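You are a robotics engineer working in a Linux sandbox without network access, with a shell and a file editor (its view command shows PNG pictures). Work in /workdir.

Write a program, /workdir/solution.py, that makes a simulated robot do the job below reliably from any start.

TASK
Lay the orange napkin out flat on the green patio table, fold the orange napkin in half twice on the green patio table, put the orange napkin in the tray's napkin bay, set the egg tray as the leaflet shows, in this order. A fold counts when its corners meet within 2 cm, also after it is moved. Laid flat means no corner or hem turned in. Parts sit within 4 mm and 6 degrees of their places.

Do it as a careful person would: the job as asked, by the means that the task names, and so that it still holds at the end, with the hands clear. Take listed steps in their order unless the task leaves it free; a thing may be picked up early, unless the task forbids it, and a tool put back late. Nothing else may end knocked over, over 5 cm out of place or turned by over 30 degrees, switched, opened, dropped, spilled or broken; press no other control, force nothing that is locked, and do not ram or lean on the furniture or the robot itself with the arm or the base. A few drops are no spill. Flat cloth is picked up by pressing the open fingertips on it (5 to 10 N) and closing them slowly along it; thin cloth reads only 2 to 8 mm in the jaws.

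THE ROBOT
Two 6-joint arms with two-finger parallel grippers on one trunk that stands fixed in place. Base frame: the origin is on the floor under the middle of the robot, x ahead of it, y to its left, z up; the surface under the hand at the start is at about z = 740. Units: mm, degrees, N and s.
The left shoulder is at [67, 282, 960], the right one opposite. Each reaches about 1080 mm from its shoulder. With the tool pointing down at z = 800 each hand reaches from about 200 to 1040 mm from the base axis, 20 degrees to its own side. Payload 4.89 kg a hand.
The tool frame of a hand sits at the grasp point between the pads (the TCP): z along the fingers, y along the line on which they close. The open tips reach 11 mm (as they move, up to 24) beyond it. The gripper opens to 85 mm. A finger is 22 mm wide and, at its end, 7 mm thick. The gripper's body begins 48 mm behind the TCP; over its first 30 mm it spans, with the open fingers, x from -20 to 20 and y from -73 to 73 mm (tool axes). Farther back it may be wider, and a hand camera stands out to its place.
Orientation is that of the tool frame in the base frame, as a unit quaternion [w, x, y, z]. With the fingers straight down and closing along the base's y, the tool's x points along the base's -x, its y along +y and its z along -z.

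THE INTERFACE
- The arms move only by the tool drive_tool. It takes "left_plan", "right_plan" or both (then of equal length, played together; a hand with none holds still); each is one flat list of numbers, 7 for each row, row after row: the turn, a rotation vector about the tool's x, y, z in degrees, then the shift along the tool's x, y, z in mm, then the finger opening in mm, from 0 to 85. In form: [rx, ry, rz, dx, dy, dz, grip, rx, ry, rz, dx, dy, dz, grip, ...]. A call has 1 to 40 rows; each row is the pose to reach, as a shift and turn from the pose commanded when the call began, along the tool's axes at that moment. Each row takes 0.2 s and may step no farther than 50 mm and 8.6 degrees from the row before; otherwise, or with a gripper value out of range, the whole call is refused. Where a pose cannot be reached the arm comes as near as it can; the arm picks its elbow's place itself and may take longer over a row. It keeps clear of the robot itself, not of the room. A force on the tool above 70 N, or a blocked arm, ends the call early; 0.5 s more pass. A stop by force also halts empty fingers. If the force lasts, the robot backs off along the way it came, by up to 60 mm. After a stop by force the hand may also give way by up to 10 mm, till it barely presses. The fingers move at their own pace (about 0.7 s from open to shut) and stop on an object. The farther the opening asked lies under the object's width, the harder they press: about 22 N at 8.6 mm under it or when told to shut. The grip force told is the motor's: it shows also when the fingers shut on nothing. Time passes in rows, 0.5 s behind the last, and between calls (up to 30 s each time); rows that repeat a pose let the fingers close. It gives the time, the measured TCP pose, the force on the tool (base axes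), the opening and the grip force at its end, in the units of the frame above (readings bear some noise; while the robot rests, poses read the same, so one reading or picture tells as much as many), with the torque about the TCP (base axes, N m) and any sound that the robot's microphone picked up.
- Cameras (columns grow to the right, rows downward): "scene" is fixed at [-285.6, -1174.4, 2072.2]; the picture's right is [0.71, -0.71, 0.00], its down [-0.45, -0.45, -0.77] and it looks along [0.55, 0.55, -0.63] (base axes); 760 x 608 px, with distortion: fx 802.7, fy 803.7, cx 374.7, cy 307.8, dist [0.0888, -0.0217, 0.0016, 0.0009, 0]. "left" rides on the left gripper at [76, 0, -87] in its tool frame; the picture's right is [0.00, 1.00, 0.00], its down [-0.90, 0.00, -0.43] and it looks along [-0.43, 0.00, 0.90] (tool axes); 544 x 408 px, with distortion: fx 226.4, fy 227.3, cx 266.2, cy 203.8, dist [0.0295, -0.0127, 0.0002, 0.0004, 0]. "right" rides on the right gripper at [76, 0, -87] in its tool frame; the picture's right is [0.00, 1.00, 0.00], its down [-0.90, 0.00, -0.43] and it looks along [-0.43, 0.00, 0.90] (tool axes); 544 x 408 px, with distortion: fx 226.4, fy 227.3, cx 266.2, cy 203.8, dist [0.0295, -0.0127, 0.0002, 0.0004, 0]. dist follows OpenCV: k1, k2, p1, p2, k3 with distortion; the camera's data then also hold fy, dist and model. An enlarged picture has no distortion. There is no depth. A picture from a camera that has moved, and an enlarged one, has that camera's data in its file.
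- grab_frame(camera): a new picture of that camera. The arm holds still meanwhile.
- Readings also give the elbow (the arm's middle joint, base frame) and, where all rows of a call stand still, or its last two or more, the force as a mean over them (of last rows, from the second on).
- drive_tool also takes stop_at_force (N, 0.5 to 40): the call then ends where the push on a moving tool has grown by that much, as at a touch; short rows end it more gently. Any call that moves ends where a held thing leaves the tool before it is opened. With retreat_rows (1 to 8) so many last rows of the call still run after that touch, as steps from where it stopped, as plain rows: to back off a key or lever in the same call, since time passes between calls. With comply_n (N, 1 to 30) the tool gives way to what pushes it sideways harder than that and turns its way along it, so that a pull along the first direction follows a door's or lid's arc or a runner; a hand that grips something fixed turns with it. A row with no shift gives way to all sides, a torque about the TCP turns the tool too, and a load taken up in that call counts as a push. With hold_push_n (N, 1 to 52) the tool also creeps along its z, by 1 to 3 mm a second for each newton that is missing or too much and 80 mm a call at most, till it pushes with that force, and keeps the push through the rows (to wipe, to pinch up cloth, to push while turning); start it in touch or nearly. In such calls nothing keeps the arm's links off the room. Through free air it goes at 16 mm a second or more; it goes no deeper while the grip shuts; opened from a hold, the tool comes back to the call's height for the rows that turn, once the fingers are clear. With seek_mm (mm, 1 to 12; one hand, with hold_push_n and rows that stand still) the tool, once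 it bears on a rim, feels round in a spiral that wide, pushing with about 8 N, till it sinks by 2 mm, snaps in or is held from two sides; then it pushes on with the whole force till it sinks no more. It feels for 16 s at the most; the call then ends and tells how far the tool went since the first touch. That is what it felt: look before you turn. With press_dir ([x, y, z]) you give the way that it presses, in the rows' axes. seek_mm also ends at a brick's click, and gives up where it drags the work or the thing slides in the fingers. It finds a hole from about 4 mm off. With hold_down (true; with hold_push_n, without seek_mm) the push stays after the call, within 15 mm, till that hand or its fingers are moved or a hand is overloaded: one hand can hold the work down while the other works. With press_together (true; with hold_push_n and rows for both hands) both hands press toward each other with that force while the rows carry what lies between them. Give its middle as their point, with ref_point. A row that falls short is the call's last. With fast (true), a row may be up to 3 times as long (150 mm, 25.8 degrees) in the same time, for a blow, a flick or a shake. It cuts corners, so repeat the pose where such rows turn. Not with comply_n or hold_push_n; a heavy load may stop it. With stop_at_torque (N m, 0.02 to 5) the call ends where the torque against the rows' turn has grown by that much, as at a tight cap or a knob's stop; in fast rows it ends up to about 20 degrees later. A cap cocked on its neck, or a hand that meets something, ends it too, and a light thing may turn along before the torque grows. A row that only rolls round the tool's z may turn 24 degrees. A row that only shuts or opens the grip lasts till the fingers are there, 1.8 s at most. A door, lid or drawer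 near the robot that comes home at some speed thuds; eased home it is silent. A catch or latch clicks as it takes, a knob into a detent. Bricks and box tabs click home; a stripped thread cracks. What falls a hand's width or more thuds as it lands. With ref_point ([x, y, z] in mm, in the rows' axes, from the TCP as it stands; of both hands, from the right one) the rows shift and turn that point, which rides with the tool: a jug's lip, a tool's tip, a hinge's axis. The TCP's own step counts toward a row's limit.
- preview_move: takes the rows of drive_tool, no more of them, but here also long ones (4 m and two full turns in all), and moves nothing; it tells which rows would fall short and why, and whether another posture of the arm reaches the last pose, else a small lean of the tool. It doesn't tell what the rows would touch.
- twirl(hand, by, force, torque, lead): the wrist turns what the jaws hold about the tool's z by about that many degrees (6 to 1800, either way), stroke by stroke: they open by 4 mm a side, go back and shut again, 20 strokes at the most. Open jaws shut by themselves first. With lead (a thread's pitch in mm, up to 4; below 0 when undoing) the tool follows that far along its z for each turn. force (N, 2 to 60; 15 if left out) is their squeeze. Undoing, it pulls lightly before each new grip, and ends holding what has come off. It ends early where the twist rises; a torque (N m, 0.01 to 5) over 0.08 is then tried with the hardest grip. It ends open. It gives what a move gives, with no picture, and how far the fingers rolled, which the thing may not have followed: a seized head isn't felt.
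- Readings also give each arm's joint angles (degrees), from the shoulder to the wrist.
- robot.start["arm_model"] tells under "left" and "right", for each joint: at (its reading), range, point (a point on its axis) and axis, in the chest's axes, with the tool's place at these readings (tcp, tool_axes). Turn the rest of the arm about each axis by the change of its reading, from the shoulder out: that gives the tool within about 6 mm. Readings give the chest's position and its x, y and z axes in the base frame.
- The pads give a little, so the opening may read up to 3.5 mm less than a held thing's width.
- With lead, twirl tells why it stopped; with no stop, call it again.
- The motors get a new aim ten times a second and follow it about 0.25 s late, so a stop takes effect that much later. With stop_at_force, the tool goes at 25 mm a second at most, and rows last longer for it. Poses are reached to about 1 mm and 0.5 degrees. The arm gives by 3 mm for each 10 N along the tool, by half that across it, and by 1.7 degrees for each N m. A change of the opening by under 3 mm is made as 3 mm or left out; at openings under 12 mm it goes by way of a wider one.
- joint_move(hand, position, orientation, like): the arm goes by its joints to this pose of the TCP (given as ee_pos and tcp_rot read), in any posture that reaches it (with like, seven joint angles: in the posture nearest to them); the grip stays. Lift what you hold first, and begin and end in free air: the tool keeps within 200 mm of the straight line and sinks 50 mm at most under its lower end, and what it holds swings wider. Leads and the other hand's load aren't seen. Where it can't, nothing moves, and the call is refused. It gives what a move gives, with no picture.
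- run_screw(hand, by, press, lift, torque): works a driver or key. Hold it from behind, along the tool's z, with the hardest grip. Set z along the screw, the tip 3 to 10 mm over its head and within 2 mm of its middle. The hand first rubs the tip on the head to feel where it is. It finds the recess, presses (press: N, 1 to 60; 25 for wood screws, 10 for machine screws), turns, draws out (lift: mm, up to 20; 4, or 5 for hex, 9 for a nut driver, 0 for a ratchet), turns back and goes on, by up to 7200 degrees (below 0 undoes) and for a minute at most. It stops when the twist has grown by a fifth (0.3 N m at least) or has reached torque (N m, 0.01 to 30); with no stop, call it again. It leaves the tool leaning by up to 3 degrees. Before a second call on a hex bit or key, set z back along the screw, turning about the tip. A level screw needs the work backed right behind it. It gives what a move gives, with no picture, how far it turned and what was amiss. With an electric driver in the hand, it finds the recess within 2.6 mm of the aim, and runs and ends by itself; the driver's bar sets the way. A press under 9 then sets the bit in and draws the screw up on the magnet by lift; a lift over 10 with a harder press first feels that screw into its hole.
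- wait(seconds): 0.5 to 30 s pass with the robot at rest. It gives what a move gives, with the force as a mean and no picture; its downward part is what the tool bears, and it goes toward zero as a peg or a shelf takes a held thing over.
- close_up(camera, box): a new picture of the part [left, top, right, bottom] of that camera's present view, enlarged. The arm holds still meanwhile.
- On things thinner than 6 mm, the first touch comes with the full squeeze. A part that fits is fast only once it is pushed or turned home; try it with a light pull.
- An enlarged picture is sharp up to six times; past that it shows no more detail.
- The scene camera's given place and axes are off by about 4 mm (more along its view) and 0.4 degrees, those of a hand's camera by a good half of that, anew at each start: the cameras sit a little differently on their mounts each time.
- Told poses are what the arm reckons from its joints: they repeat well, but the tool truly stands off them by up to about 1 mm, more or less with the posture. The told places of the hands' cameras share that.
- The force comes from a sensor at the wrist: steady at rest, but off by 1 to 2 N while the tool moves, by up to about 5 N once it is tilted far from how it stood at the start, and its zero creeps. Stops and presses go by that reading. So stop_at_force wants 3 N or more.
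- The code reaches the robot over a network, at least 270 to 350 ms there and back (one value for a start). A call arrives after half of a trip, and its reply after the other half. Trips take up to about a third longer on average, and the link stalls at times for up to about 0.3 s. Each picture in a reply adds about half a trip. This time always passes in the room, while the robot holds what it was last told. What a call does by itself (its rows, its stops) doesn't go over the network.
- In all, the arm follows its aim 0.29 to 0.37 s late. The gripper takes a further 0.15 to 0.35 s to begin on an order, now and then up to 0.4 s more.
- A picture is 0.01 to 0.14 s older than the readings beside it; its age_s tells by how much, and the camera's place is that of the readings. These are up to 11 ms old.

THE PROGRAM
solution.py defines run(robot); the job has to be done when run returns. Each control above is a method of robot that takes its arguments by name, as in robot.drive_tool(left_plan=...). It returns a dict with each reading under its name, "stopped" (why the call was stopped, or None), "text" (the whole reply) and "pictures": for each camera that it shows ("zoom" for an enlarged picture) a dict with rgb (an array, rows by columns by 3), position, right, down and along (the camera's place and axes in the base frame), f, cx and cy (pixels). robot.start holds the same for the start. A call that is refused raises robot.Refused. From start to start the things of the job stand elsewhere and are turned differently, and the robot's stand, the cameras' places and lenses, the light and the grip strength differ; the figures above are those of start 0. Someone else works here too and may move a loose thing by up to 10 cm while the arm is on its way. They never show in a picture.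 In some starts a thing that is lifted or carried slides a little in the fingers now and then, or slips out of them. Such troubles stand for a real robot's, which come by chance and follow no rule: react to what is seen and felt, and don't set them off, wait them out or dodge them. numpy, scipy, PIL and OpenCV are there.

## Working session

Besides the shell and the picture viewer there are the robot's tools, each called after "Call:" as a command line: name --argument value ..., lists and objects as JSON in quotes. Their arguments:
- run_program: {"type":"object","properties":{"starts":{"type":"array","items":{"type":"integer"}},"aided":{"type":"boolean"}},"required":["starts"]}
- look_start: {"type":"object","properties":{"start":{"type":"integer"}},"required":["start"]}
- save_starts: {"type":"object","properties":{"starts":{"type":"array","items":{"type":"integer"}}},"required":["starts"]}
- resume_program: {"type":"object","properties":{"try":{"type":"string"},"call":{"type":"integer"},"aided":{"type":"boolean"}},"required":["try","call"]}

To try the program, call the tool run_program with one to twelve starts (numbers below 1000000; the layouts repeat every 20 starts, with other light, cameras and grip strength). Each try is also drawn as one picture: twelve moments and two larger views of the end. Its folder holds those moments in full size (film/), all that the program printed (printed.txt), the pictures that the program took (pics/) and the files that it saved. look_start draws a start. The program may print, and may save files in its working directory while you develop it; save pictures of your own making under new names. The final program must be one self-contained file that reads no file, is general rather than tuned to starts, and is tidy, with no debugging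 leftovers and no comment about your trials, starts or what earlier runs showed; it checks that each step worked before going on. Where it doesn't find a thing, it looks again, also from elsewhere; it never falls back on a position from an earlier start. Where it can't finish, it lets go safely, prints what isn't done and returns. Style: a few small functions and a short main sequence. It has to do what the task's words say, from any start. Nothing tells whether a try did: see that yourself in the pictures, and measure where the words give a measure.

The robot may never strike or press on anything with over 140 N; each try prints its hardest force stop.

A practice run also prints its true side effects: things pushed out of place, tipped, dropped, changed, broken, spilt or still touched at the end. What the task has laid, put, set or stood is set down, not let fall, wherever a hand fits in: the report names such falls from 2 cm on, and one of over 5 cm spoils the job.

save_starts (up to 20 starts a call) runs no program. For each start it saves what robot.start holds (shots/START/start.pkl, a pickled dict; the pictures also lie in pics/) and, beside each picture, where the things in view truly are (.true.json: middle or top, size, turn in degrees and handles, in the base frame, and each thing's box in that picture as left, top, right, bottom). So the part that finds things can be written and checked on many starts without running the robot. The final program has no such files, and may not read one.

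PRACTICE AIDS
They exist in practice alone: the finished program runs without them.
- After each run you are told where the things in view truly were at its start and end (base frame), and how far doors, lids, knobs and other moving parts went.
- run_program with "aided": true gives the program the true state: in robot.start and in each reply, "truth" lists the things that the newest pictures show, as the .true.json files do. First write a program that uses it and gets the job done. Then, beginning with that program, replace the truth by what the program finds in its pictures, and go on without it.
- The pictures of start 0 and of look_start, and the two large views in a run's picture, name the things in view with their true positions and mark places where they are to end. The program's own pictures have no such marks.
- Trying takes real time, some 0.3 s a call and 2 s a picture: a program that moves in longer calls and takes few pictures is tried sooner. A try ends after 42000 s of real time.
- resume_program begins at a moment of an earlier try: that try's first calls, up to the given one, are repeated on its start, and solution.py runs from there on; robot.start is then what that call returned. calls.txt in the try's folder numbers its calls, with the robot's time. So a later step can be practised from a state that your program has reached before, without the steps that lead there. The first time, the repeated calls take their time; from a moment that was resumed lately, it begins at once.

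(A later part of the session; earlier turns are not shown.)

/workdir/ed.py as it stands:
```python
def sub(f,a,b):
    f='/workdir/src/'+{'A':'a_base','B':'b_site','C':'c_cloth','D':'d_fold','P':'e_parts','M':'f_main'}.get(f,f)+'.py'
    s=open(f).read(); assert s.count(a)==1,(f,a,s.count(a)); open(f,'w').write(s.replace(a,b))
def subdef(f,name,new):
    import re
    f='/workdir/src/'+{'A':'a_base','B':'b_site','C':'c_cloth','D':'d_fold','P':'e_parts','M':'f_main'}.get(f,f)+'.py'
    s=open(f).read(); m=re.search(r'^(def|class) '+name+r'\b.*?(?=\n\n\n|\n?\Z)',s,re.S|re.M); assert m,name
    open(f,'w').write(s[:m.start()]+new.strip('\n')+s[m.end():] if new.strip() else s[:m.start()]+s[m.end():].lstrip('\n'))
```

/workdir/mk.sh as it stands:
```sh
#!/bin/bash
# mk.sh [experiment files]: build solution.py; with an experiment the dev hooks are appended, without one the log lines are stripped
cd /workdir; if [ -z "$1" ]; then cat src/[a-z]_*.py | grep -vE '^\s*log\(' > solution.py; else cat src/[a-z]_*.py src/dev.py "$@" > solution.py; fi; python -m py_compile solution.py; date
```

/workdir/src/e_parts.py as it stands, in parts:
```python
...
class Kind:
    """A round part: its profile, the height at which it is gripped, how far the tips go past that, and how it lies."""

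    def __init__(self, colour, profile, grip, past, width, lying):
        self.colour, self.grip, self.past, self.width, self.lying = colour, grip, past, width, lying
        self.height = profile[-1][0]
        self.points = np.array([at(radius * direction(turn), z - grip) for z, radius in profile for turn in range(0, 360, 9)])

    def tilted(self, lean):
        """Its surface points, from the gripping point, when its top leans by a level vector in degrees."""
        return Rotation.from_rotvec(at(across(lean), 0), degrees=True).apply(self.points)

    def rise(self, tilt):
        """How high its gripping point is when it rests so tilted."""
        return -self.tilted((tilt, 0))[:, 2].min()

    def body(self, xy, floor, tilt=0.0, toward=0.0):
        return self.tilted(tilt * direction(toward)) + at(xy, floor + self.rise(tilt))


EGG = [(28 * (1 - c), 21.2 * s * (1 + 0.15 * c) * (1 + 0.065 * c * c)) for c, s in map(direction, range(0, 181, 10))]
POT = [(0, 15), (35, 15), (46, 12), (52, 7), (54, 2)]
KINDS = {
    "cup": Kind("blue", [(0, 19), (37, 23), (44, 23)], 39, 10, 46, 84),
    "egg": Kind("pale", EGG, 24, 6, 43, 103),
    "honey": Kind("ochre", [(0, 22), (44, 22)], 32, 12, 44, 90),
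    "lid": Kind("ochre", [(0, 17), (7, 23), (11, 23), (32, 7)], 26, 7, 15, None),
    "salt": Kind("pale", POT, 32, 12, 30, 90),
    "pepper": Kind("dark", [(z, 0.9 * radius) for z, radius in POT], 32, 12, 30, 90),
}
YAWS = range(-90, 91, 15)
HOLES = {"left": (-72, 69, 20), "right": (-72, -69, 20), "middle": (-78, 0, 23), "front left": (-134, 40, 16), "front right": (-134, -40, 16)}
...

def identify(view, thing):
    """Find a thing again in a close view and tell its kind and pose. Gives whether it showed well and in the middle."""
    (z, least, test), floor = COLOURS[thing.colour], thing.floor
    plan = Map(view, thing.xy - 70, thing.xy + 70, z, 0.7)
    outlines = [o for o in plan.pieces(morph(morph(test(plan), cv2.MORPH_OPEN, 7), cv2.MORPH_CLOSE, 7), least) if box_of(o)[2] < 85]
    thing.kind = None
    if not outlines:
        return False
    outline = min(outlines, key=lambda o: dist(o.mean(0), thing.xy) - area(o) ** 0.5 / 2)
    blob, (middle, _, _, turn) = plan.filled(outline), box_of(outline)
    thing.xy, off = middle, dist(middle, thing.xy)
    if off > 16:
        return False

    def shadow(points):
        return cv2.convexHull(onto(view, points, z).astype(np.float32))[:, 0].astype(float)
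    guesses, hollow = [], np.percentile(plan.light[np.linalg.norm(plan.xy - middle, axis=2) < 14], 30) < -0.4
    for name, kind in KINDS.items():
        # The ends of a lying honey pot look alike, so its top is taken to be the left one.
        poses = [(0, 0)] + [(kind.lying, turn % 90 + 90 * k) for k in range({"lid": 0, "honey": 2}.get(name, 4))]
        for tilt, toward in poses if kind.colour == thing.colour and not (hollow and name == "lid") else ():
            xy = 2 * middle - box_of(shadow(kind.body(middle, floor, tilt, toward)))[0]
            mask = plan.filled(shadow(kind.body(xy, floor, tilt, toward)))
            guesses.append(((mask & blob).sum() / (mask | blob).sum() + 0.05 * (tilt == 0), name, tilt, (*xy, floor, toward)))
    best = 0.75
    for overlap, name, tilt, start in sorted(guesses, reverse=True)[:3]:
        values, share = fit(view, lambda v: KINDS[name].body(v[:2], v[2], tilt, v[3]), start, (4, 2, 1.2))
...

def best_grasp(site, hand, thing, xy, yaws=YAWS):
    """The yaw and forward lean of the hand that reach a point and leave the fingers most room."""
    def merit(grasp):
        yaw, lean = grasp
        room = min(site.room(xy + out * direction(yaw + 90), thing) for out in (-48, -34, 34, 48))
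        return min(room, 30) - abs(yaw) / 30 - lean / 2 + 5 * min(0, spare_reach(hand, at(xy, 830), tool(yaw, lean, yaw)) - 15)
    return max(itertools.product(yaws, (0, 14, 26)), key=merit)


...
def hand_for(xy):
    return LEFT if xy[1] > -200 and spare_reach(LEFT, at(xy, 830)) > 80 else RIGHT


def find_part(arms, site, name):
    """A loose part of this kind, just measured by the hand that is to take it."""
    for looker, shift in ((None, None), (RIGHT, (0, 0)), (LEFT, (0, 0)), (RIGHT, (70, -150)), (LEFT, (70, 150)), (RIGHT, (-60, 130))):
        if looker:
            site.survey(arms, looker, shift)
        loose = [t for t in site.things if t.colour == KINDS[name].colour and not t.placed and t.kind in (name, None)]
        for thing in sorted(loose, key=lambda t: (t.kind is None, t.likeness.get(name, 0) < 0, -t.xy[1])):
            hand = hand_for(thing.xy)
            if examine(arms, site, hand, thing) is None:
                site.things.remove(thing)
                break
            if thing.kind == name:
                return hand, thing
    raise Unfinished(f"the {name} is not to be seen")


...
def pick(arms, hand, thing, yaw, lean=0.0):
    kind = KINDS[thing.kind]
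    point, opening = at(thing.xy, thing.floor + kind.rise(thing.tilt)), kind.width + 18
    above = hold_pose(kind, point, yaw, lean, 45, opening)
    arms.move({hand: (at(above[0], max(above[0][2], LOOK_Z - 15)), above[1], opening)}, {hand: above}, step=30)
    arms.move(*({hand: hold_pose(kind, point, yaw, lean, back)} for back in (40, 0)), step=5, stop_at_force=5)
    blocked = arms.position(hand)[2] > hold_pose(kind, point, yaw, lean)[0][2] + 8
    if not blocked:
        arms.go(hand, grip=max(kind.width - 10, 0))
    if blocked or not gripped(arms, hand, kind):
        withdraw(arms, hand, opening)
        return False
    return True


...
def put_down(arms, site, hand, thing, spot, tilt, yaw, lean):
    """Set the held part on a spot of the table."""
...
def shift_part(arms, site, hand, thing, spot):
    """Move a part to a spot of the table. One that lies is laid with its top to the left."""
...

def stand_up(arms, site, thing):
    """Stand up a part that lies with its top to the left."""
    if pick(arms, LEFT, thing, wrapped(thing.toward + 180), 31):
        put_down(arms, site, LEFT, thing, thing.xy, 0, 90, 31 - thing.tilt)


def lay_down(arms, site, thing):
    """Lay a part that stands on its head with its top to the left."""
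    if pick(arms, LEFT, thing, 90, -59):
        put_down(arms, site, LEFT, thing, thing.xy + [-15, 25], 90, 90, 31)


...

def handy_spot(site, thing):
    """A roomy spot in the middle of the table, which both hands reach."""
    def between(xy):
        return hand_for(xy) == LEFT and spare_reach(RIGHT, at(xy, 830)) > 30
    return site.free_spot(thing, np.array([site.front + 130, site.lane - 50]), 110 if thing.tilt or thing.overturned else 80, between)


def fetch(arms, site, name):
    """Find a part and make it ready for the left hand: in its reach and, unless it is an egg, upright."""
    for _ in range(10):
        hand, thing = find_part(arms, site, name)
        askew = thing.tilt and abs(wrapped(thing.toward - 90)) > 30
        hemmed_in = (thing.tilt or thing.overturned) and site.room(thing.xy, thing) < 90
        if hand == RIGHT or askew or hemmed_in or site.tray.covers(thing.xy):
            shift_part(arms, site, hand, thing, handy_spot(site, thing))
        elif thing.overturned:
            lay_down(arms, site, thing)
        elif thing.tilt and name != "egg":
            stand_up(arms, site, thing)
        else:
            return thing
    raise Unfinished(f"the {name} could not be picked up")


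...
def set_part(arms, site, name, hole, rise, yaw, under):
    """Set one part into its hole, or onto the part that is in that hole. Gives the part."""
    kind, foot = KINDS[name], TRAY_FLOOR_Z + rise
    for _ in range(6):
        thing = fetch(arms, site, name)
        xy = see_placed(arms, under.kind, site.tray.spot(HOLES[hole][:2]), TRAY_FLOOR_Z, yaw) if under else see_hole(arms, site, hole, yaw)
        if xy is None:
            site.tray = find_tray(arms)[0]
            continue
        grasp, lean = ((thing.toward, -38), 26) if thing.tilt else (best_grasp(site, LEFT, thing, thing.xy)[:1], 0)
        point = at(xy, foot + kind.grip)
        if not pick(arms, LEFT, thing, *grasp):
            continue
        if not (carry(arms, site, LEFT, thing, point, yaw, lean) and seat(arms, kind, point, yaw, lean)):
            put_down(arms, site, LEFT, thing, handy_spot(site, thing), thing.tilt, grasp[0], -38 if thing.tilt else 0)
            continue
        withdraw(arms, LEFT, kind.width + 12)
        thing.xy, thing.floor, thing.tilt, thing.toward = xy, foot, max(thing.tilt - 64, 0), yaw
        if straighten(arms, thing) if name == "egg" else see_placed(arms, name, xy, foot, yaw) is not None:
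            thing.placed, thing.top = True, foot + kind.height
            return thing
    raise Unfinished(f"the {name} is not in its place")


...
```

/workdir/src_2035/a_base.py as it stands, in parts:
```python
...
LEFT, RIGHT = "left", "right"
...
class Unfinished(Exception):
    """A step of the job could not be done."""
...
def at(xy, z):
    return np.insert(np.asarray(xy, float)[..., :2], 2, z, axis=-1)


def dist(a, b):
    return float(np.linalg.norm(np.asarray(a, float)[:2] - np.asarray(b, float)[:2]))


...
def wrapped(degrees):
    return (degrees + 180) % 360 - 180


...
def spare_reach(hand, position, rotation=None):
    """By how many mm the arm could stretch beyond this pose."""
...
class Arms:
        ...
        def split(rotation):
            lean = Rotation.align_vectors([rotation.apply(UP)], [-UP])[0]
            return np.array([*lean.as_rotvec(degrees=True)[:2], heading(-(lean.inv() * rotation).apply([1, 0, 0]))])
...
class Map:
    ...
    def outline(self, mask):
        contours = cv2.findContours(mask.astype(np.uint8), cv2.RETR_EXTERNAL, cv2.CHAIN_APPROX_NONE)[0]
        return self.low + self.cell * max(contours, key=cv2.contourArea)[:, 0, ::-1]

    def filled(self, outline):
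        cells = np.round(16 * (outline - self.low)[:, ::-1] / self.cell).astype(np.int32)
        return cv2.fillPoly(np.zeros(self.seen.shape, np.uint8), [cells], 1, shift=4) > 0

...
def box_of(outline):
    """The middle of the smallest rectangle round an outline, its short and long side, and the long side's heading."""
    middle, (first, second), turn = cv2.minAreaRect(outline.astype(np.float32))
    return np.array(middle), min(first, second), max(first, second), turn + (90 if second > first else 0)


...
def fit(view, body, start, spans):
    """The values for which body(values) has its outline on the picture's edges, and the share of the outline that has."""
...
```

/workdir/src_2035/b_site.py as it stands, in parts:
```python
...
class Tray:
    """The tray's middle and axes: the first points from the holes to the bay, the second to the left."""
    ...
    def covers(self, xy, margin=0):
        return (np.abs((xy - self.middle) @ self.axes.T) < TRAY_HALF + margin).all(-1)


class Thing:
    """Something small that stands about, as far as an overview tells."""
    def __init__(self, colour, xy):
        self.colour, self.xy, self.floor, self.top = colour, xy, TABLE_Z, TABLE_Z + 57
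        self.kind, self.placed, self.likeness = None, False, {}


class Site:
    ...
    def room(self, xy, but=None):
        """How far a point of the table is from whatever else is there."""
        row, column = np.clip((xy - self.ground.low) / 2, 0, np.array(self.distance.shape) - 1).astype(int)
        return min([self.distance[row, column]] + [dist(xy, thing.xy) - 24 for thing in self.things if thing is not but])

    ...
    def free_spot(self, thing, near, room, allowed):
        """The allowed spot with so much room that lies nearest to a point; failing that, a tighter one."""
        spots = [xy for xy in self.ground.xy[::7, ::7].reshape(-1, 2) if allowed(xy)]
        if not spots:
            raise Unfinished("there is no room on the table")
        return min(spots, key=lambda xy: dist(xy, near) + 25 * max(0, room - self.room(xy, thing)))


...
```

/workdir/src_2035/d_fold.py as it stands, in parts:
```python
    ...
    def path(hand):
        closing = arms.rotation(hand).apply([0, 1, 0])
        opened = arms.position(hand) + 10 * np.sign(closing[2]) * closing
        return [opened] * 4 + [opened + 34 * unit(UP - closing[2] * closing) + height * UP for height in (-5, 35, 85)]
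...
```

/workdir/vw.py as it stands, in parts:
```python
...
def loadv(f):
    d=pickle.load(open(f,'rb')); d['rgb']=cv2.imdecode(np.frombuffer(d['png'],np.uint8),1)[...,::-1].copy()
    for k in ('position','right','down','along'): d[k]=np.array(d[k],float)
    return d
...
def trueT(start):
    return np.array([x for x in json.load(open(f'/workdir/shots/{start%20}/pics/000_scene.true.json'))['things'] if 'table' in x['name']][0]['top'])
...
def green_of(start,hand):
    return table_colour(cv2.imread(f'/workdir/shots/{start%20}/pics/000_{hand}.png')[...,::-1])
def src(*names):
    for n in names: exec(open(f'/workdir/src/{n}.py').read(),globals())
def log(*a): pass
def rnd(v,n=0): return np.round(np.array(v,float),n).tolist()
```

View /workdir/v/a.png

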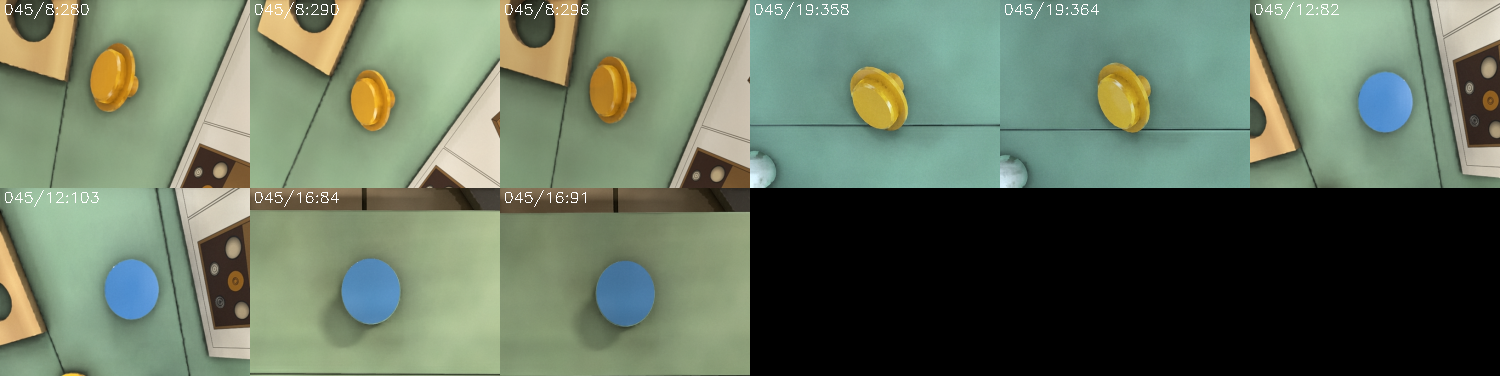

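```bash
cd /workdir && cat > /tmp/ch3.py <<'EOF'
from ed import *
sub('P','''    """A round part: its profile, the height at which it is gripped, how far the tips go past that, and how it lies."""

    def __init__(self, colour, profile, grip, past, width, lying):
        self.colour, self.grip, self.past, self.width, self.lying = colour, grip, past, width, lying
''','''    """A round part: its profile, where it is gripped, how far the tips go past that, its width there, its tilts at rest."""

    def __init__(self, colour, profile, grip, past, width, tilts):
        self.colour, self.grip, self.past, self.width, self.tilts = colour, grip, past, width, tilts
''')
sub('P','''KINDS = {
    "cup": Kind("blue", [(0, 19), (37, 23), (44, 23)], 39, 10, 46, 84),
    "egg": Kind("pale", EGG, 24, 6, 43, 103),
    "honey": Kind("ochre", [(0, 22), (44, 22)], 32, 12, 44, 90),
    "lid": Kind("ochre", [(0, 17), (7, 23), (11, 23), (32, 7)], 26, 7, 15, None),
    "salt": Kind("pale", POT, 32, 12, 30, 90),
    "pepper": Kind("dark", [(z, 0.9 * radius) for z, radius in POT], 32, 12, 30, 90),
}
''','''LID = [(0, 17), (7, 23), (11, 23), (32, 7)]
KINDS = {
    "cup": Kind("blue", [(0, 19), (37, 23), (44, 23)], 39, 10, 46, (0, 84)),
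    "egg": Kind("pale", EGG, 24, 6, 43, (0, 103)),
    "honey": Kind("ochre", [(0, 22), (44, 22)], 32, 12, 44, (0, 90)),
    "lid": Kind("ochre", LID, 26, 7, 15, (0,)),
    "salt": Kind("pale", POT, 32, 12, 30, (0, 90)),
    "pepper": Kind("dark", [(z, 0.9 * radius) for z, radius in POT], 32, 12, 30, (0, 90)),
}
UPSET = {  # the same parts after a fall: cup and pot on their mouths, the lid on its rim and knob
    "cup": Kind("blue", [(0, 23), (7, 23), (44, 19)], 36, 10, 38, (0,)),
    "honey": Kind("ochre", [(0, 22), (44, 22)], 32, 12, 44, (0,)),
    "lid": Kind("ochre", LID, 9, 7, 46, (128,)),
}
''')
sub('P','''def identify(view, thing):''','''def rests(colour, turn, hollow):
    """How a part of this colour may rest along an outline. A lying honey pot's ends look alike: the left one counts as its top."""
    for name, kind in (*KINDS.items(), *UPSET.items()):
        for tilt in kind.tilts if kind.colour == colour else ():
            if tilt:
                yield from ((name, kind, tilt, turn % 90 + 90 * k) for k in range(2 if name == "honey" else 4))
            elif colour != "ochre" or hollow == (kind is KINDS["honey"]):
                yield name, kind, 0, 0


def identify(view, thing):''')
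s=open('/workdir/src/e_parts.py').read()
a=s.index('    for name, kind in KINDS.items():\n        # The ends'); b=s.index('def best_grasp')
s=s[:a]+'''    for name, kind, tilt, toward in rests(thing.colour, turn, hollow):
        xy = 2 * middle - box_of(shadow(kind.body(middle, floor, tilt, toward)))[0]
        mask = plan.filled(shadow(kind.body(xy, floor, tilt, toward)))
        guesses.append(((mask & blob).sum() / (mask | blob).sum() + 0.05 * (tilt == 0), name, kind, tilt, (*xy, floor, toward)))
    best = 0.75
    for overlap, name, kind, tilt, start in sorted(guesses, key=lambda guess: -guess[0])[:3]:
        values, share = fit(view, lambda v: kind.body(v[:2], v[2], tilt, v[3]), start, (4, 2, 1.2))
        score = overlap + share - abs(values[2] - floor) / 100
        log('   guess', name + '^' * (kind is not KINDS[name]), tilt, rnd(values, 1), round(overlap, 2), round(share, 2), round(score, 2))
        if score > best:
            best, thing.name, thing.kind, thing.tilt, thing.xy, thing.toward = score, name, kind, tilt, values[:2], values[3]
    return thing.name is not None


'''+s[b:]
s=s.replace('''    thing.kind = None
    if not outlines''','''    thing.name = None
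    if not outlines''').replace('KINDS[thing.kind]','thing.kind').replace('t.kind in (name, None)','t.name in (name, None)').replace('t.kind is None','t.name is None')
s=s.replace('if thing.kind == name:','if thing.name == name:').replace('under.kind','under.name')
open('/workdir/src/e_parts.py','w').write(s)
sub('B','self.kind, self.placed, self.likeness = None, False, {}','self.name, self.kind, self.placed, self.likeness = None, None, False, {}')
subdef('P','stand_up','''
def stand_up(arms, site, thing):
    """Stand up a part that lies with its top to the left. What a quarter turn leaves leaning tips onto its foot by itself."""
    turn = min(thing.tilt, 90)
    if pick(arms, LEFT, thing, wrapped(thing.toward + 180), 31):
        put_down(arms, site, LEFT, thing, thing.xy, thing.tilt - turn, 90, 31 - turn)
''')
subdef('P','handy_spot','''
def handy_spot(site, thing):
    """A roomy spot in the middle of the table, which both hands reach."""
    def between(xy):
        return hand_for(xy) == LEFT and spare_reach(RIGHT, at(xy, 830)) > 30
    return site.free_spot(thing, np.array([site.front + 130, site.lane - 50]), 80 if upright(thing) else 110, between)
''')
sub('P','def handy_spot(site, thing):','''def upright(thing):
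    return thing.kind is KINDS[thing.name] and not thing.tilt


def handy_spot(site, thing):''')
subdef('P','fetch','''
def fetch(arms, site, name):
    """Find a part and make it ready for the left hand: in its reach and, unless it is an egg, upright."""
    for _ in range(10):
        hand, thing = find_part(arms, site, name)
        askew = thing.tilt and abs(wrapped(thing.toward - 90)) > 30
        hemmed_in = not upright(thing) and site.room(thing.xy, thing) < 90
        if hand == RIGHT or askew or hemmed_in or site.tray.covers(thing.xy):
            shift_part(arms, site, hand, thing, handy_spot(site, thing))
        elif upright(thing) or name == "egg":
            return thing
        else:
            (stand_up if thing.tilt else lay_down)(arms, site, thing)
    raise Unfinished(f"the {name} could not be picked up")
''')
sub('P','"""Lay a part that stands on its head with its top to the left."""','"""Lay a part that stands on its mouth down, with its top to the left."""')
EOF
PYTHONPATH=. python /tmp/ch3.py; sed -i 's/thing\.kind/thing.name/g' e19.py; ./mk.sh e19.py; python undef.py; grep -n '\.kind' src/*.py | cut -c1-140
cat > t23.py <<'EOF'
"""replay identify on the recorded close views and compare with the truth"""
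exec(open('/workdir/vw.py').read()); src('b_site','c_cloth','d_fold','e_parts')
import os,collections
from multiprocessing import Pool
N={'egg cup':'cup','boiled egg':'egg','honey pot':'honey','honey pot lid':'lid','salt pot':'salt','pepper pot':'pepper'}
def one(d):
    st=int(d.split('start')[1]); out=[]; T=trueT(st); tray=Tray(T[:2]+np.array([-142,338]),0,(0,0))
    for l in open(d+'/log.txt'):
        if l.startswith('#'): n=int(l.split()[0][1:])
        if l.startswith('#') and 'look_down close_up' in l:
            v=loadv(f'{d}/v{n:03d}.pkl')
            if v['who'][1]!='examine': continue
            if v['green'] is None: v['green']=green_of(st,v['cam'])
            ts=[t for t in v['truth'] if t['name'] in N and dist(t['centre'],v['position'])<16]
            if not ts: continue
            t=ts[0]; name=N[t['name']]; th=Thing(KINDS[name].colour,np.array(t['centre'][:2],float)); th.floor=752 if tray.covers(th.xy) else 740
            G=[]; globals()['log']=lambda *a: G.append(a)
            ok=identify(v,th); sc=sorted([g[-1] for g in G],reverse=True)+[0,0]
            out.append((name,int(t['tilt']/10+.5)*10,(th.name+'^'*(th.kind is not KINDS[th.name]),th.tilt) if ok else None,sc[0],sc[0]-sc[1],f'{d[5:]}:{n}',round(th.toward) if ok else 0))
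    return out
if __name__=='__main__':
    R=collections.defaultdict(list)
    for o in Pool(4).map(one,[d for d in sys.argv[1:] if os.path.exists(d+'/log.txt')]):
        for r in o: R[r[:3]].append(r[3:])
    for k in sorted(R,key=str): a=R[k]; print(k,len(a),'score>=',min(x[0] for x in a),'lead>= %.2f'%min(x[1] for x in a),*([f'{x[2]}({x[3]})' for x in a][:14] if len(a)<3 or k[1]==130 else []))
EOF
time python t23.py runs/045_* runs/034_* runs/043_*
```

```text
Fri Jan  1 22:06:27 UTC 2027
undefined set()
unused ['true_T'] []
src/b_site.py:37:        self.name, self.kind, self.placed, self.likeness = None, None, False, {}
src/e_parts.py:86:            best, thing.name, thing.kind, thing.tilt, thing.xy, thing.toward = score, name, kind, tilt, values[:2], values
src/e_parts.py:156:    kind = thing.kind
src/e_parts.py:172:    kind, start = thing.kind, arms.position(hand)
src/e_parts.py:191:    kind = thing.kind
src/e_parts.py:246:    return thing.kind is KINDS[thing.name] and not thing.tilt
('cup', 0, ('cup', 0)) 182 score>= 1.55 lead>= 0.42
('cup', 180, ('cup^', 0)) 15 score>= 1.91 lead>= 0.82
('cup', 80, ('cup', 84)) 20 score>= 1.2 lead>= 0.14
('egg', 0, ('egg', 0)) 95 score>= 1.88 lead>= 0.64
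('egg', 100, ('egg', 103)) 18 score>= 1.8 lead>= 0.39
('egg', 110, ('egg', 103)) 8 score>= 1.53 lead>= 0.10
('honey', 0, ('honey', 0)) 44 score>= 1.84 lead>= 0.73
('honey', 180, ('honey^', 0)) 3 score>= 1.97 lead>= 0.39
('honey', 90, ('honey', 90)) 25 score>= 1.67 lead>= 0.47
('lid', 0, ('lid', 0)) 48 score>= 1.91 lead>= 0.23
('lid', 130, ('lid', 0)) 1 score>= 1.26 lead>= 0.07 045_start8:290(0)
('lid', 130, ('lid^', 128)) 11 score>= 1.16 lead>= 0.02 045_start19:348(169) 045_start19:358(-2) 045_start19:364(125) 045_start19:375(91) 045_start19:401(246) 045_start19:405(68) 045_start8:280(0) 045_start8:286(28) 045_start8:296(17) 045_start8:305(271) 045_start8:314(268)
('pepper', 0, ('pepper', 0)) 54 score>= 0.78 lead>= 0.50
('pepper', 90, ('pepper', 90)) 4 score>= 1.22 lead>= 0.19
('salt', 0, ('salt', 0)) 51 score>= 1.89 lead>= 1.15
('salt', 90, ('salt', 90)) 15 score>= 1.67 lead>= 0.32
real	0m46.651s
user	1m27.126s
sys	0m4.445s
```

```bash
cd /workdir && wc -l src/*.py && cat mk.sh
```

```text
  336 src/a_base.py
  153 src/b_site.py
  373 src/c_cloth.py
  182 src/d_fold.py
   46 src/dev.py
  383 src/e_parts.py
   28 src/f_main.py
 1501 total
#!/bin/bash
# mk.sh [experiment files]: build solution.py; with an experiment the dev hooks are appended, without one the log lines are stripped
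cd /workdir; if [ -z "$1" ]; then cat src/[a-z]_*.py | grep -vE '^\s*log\(' > solution.py; else cat src/[a-z]_*.py src/dev.py "$@" > solution.py; fi; python -m py_compile solution.py; date
```

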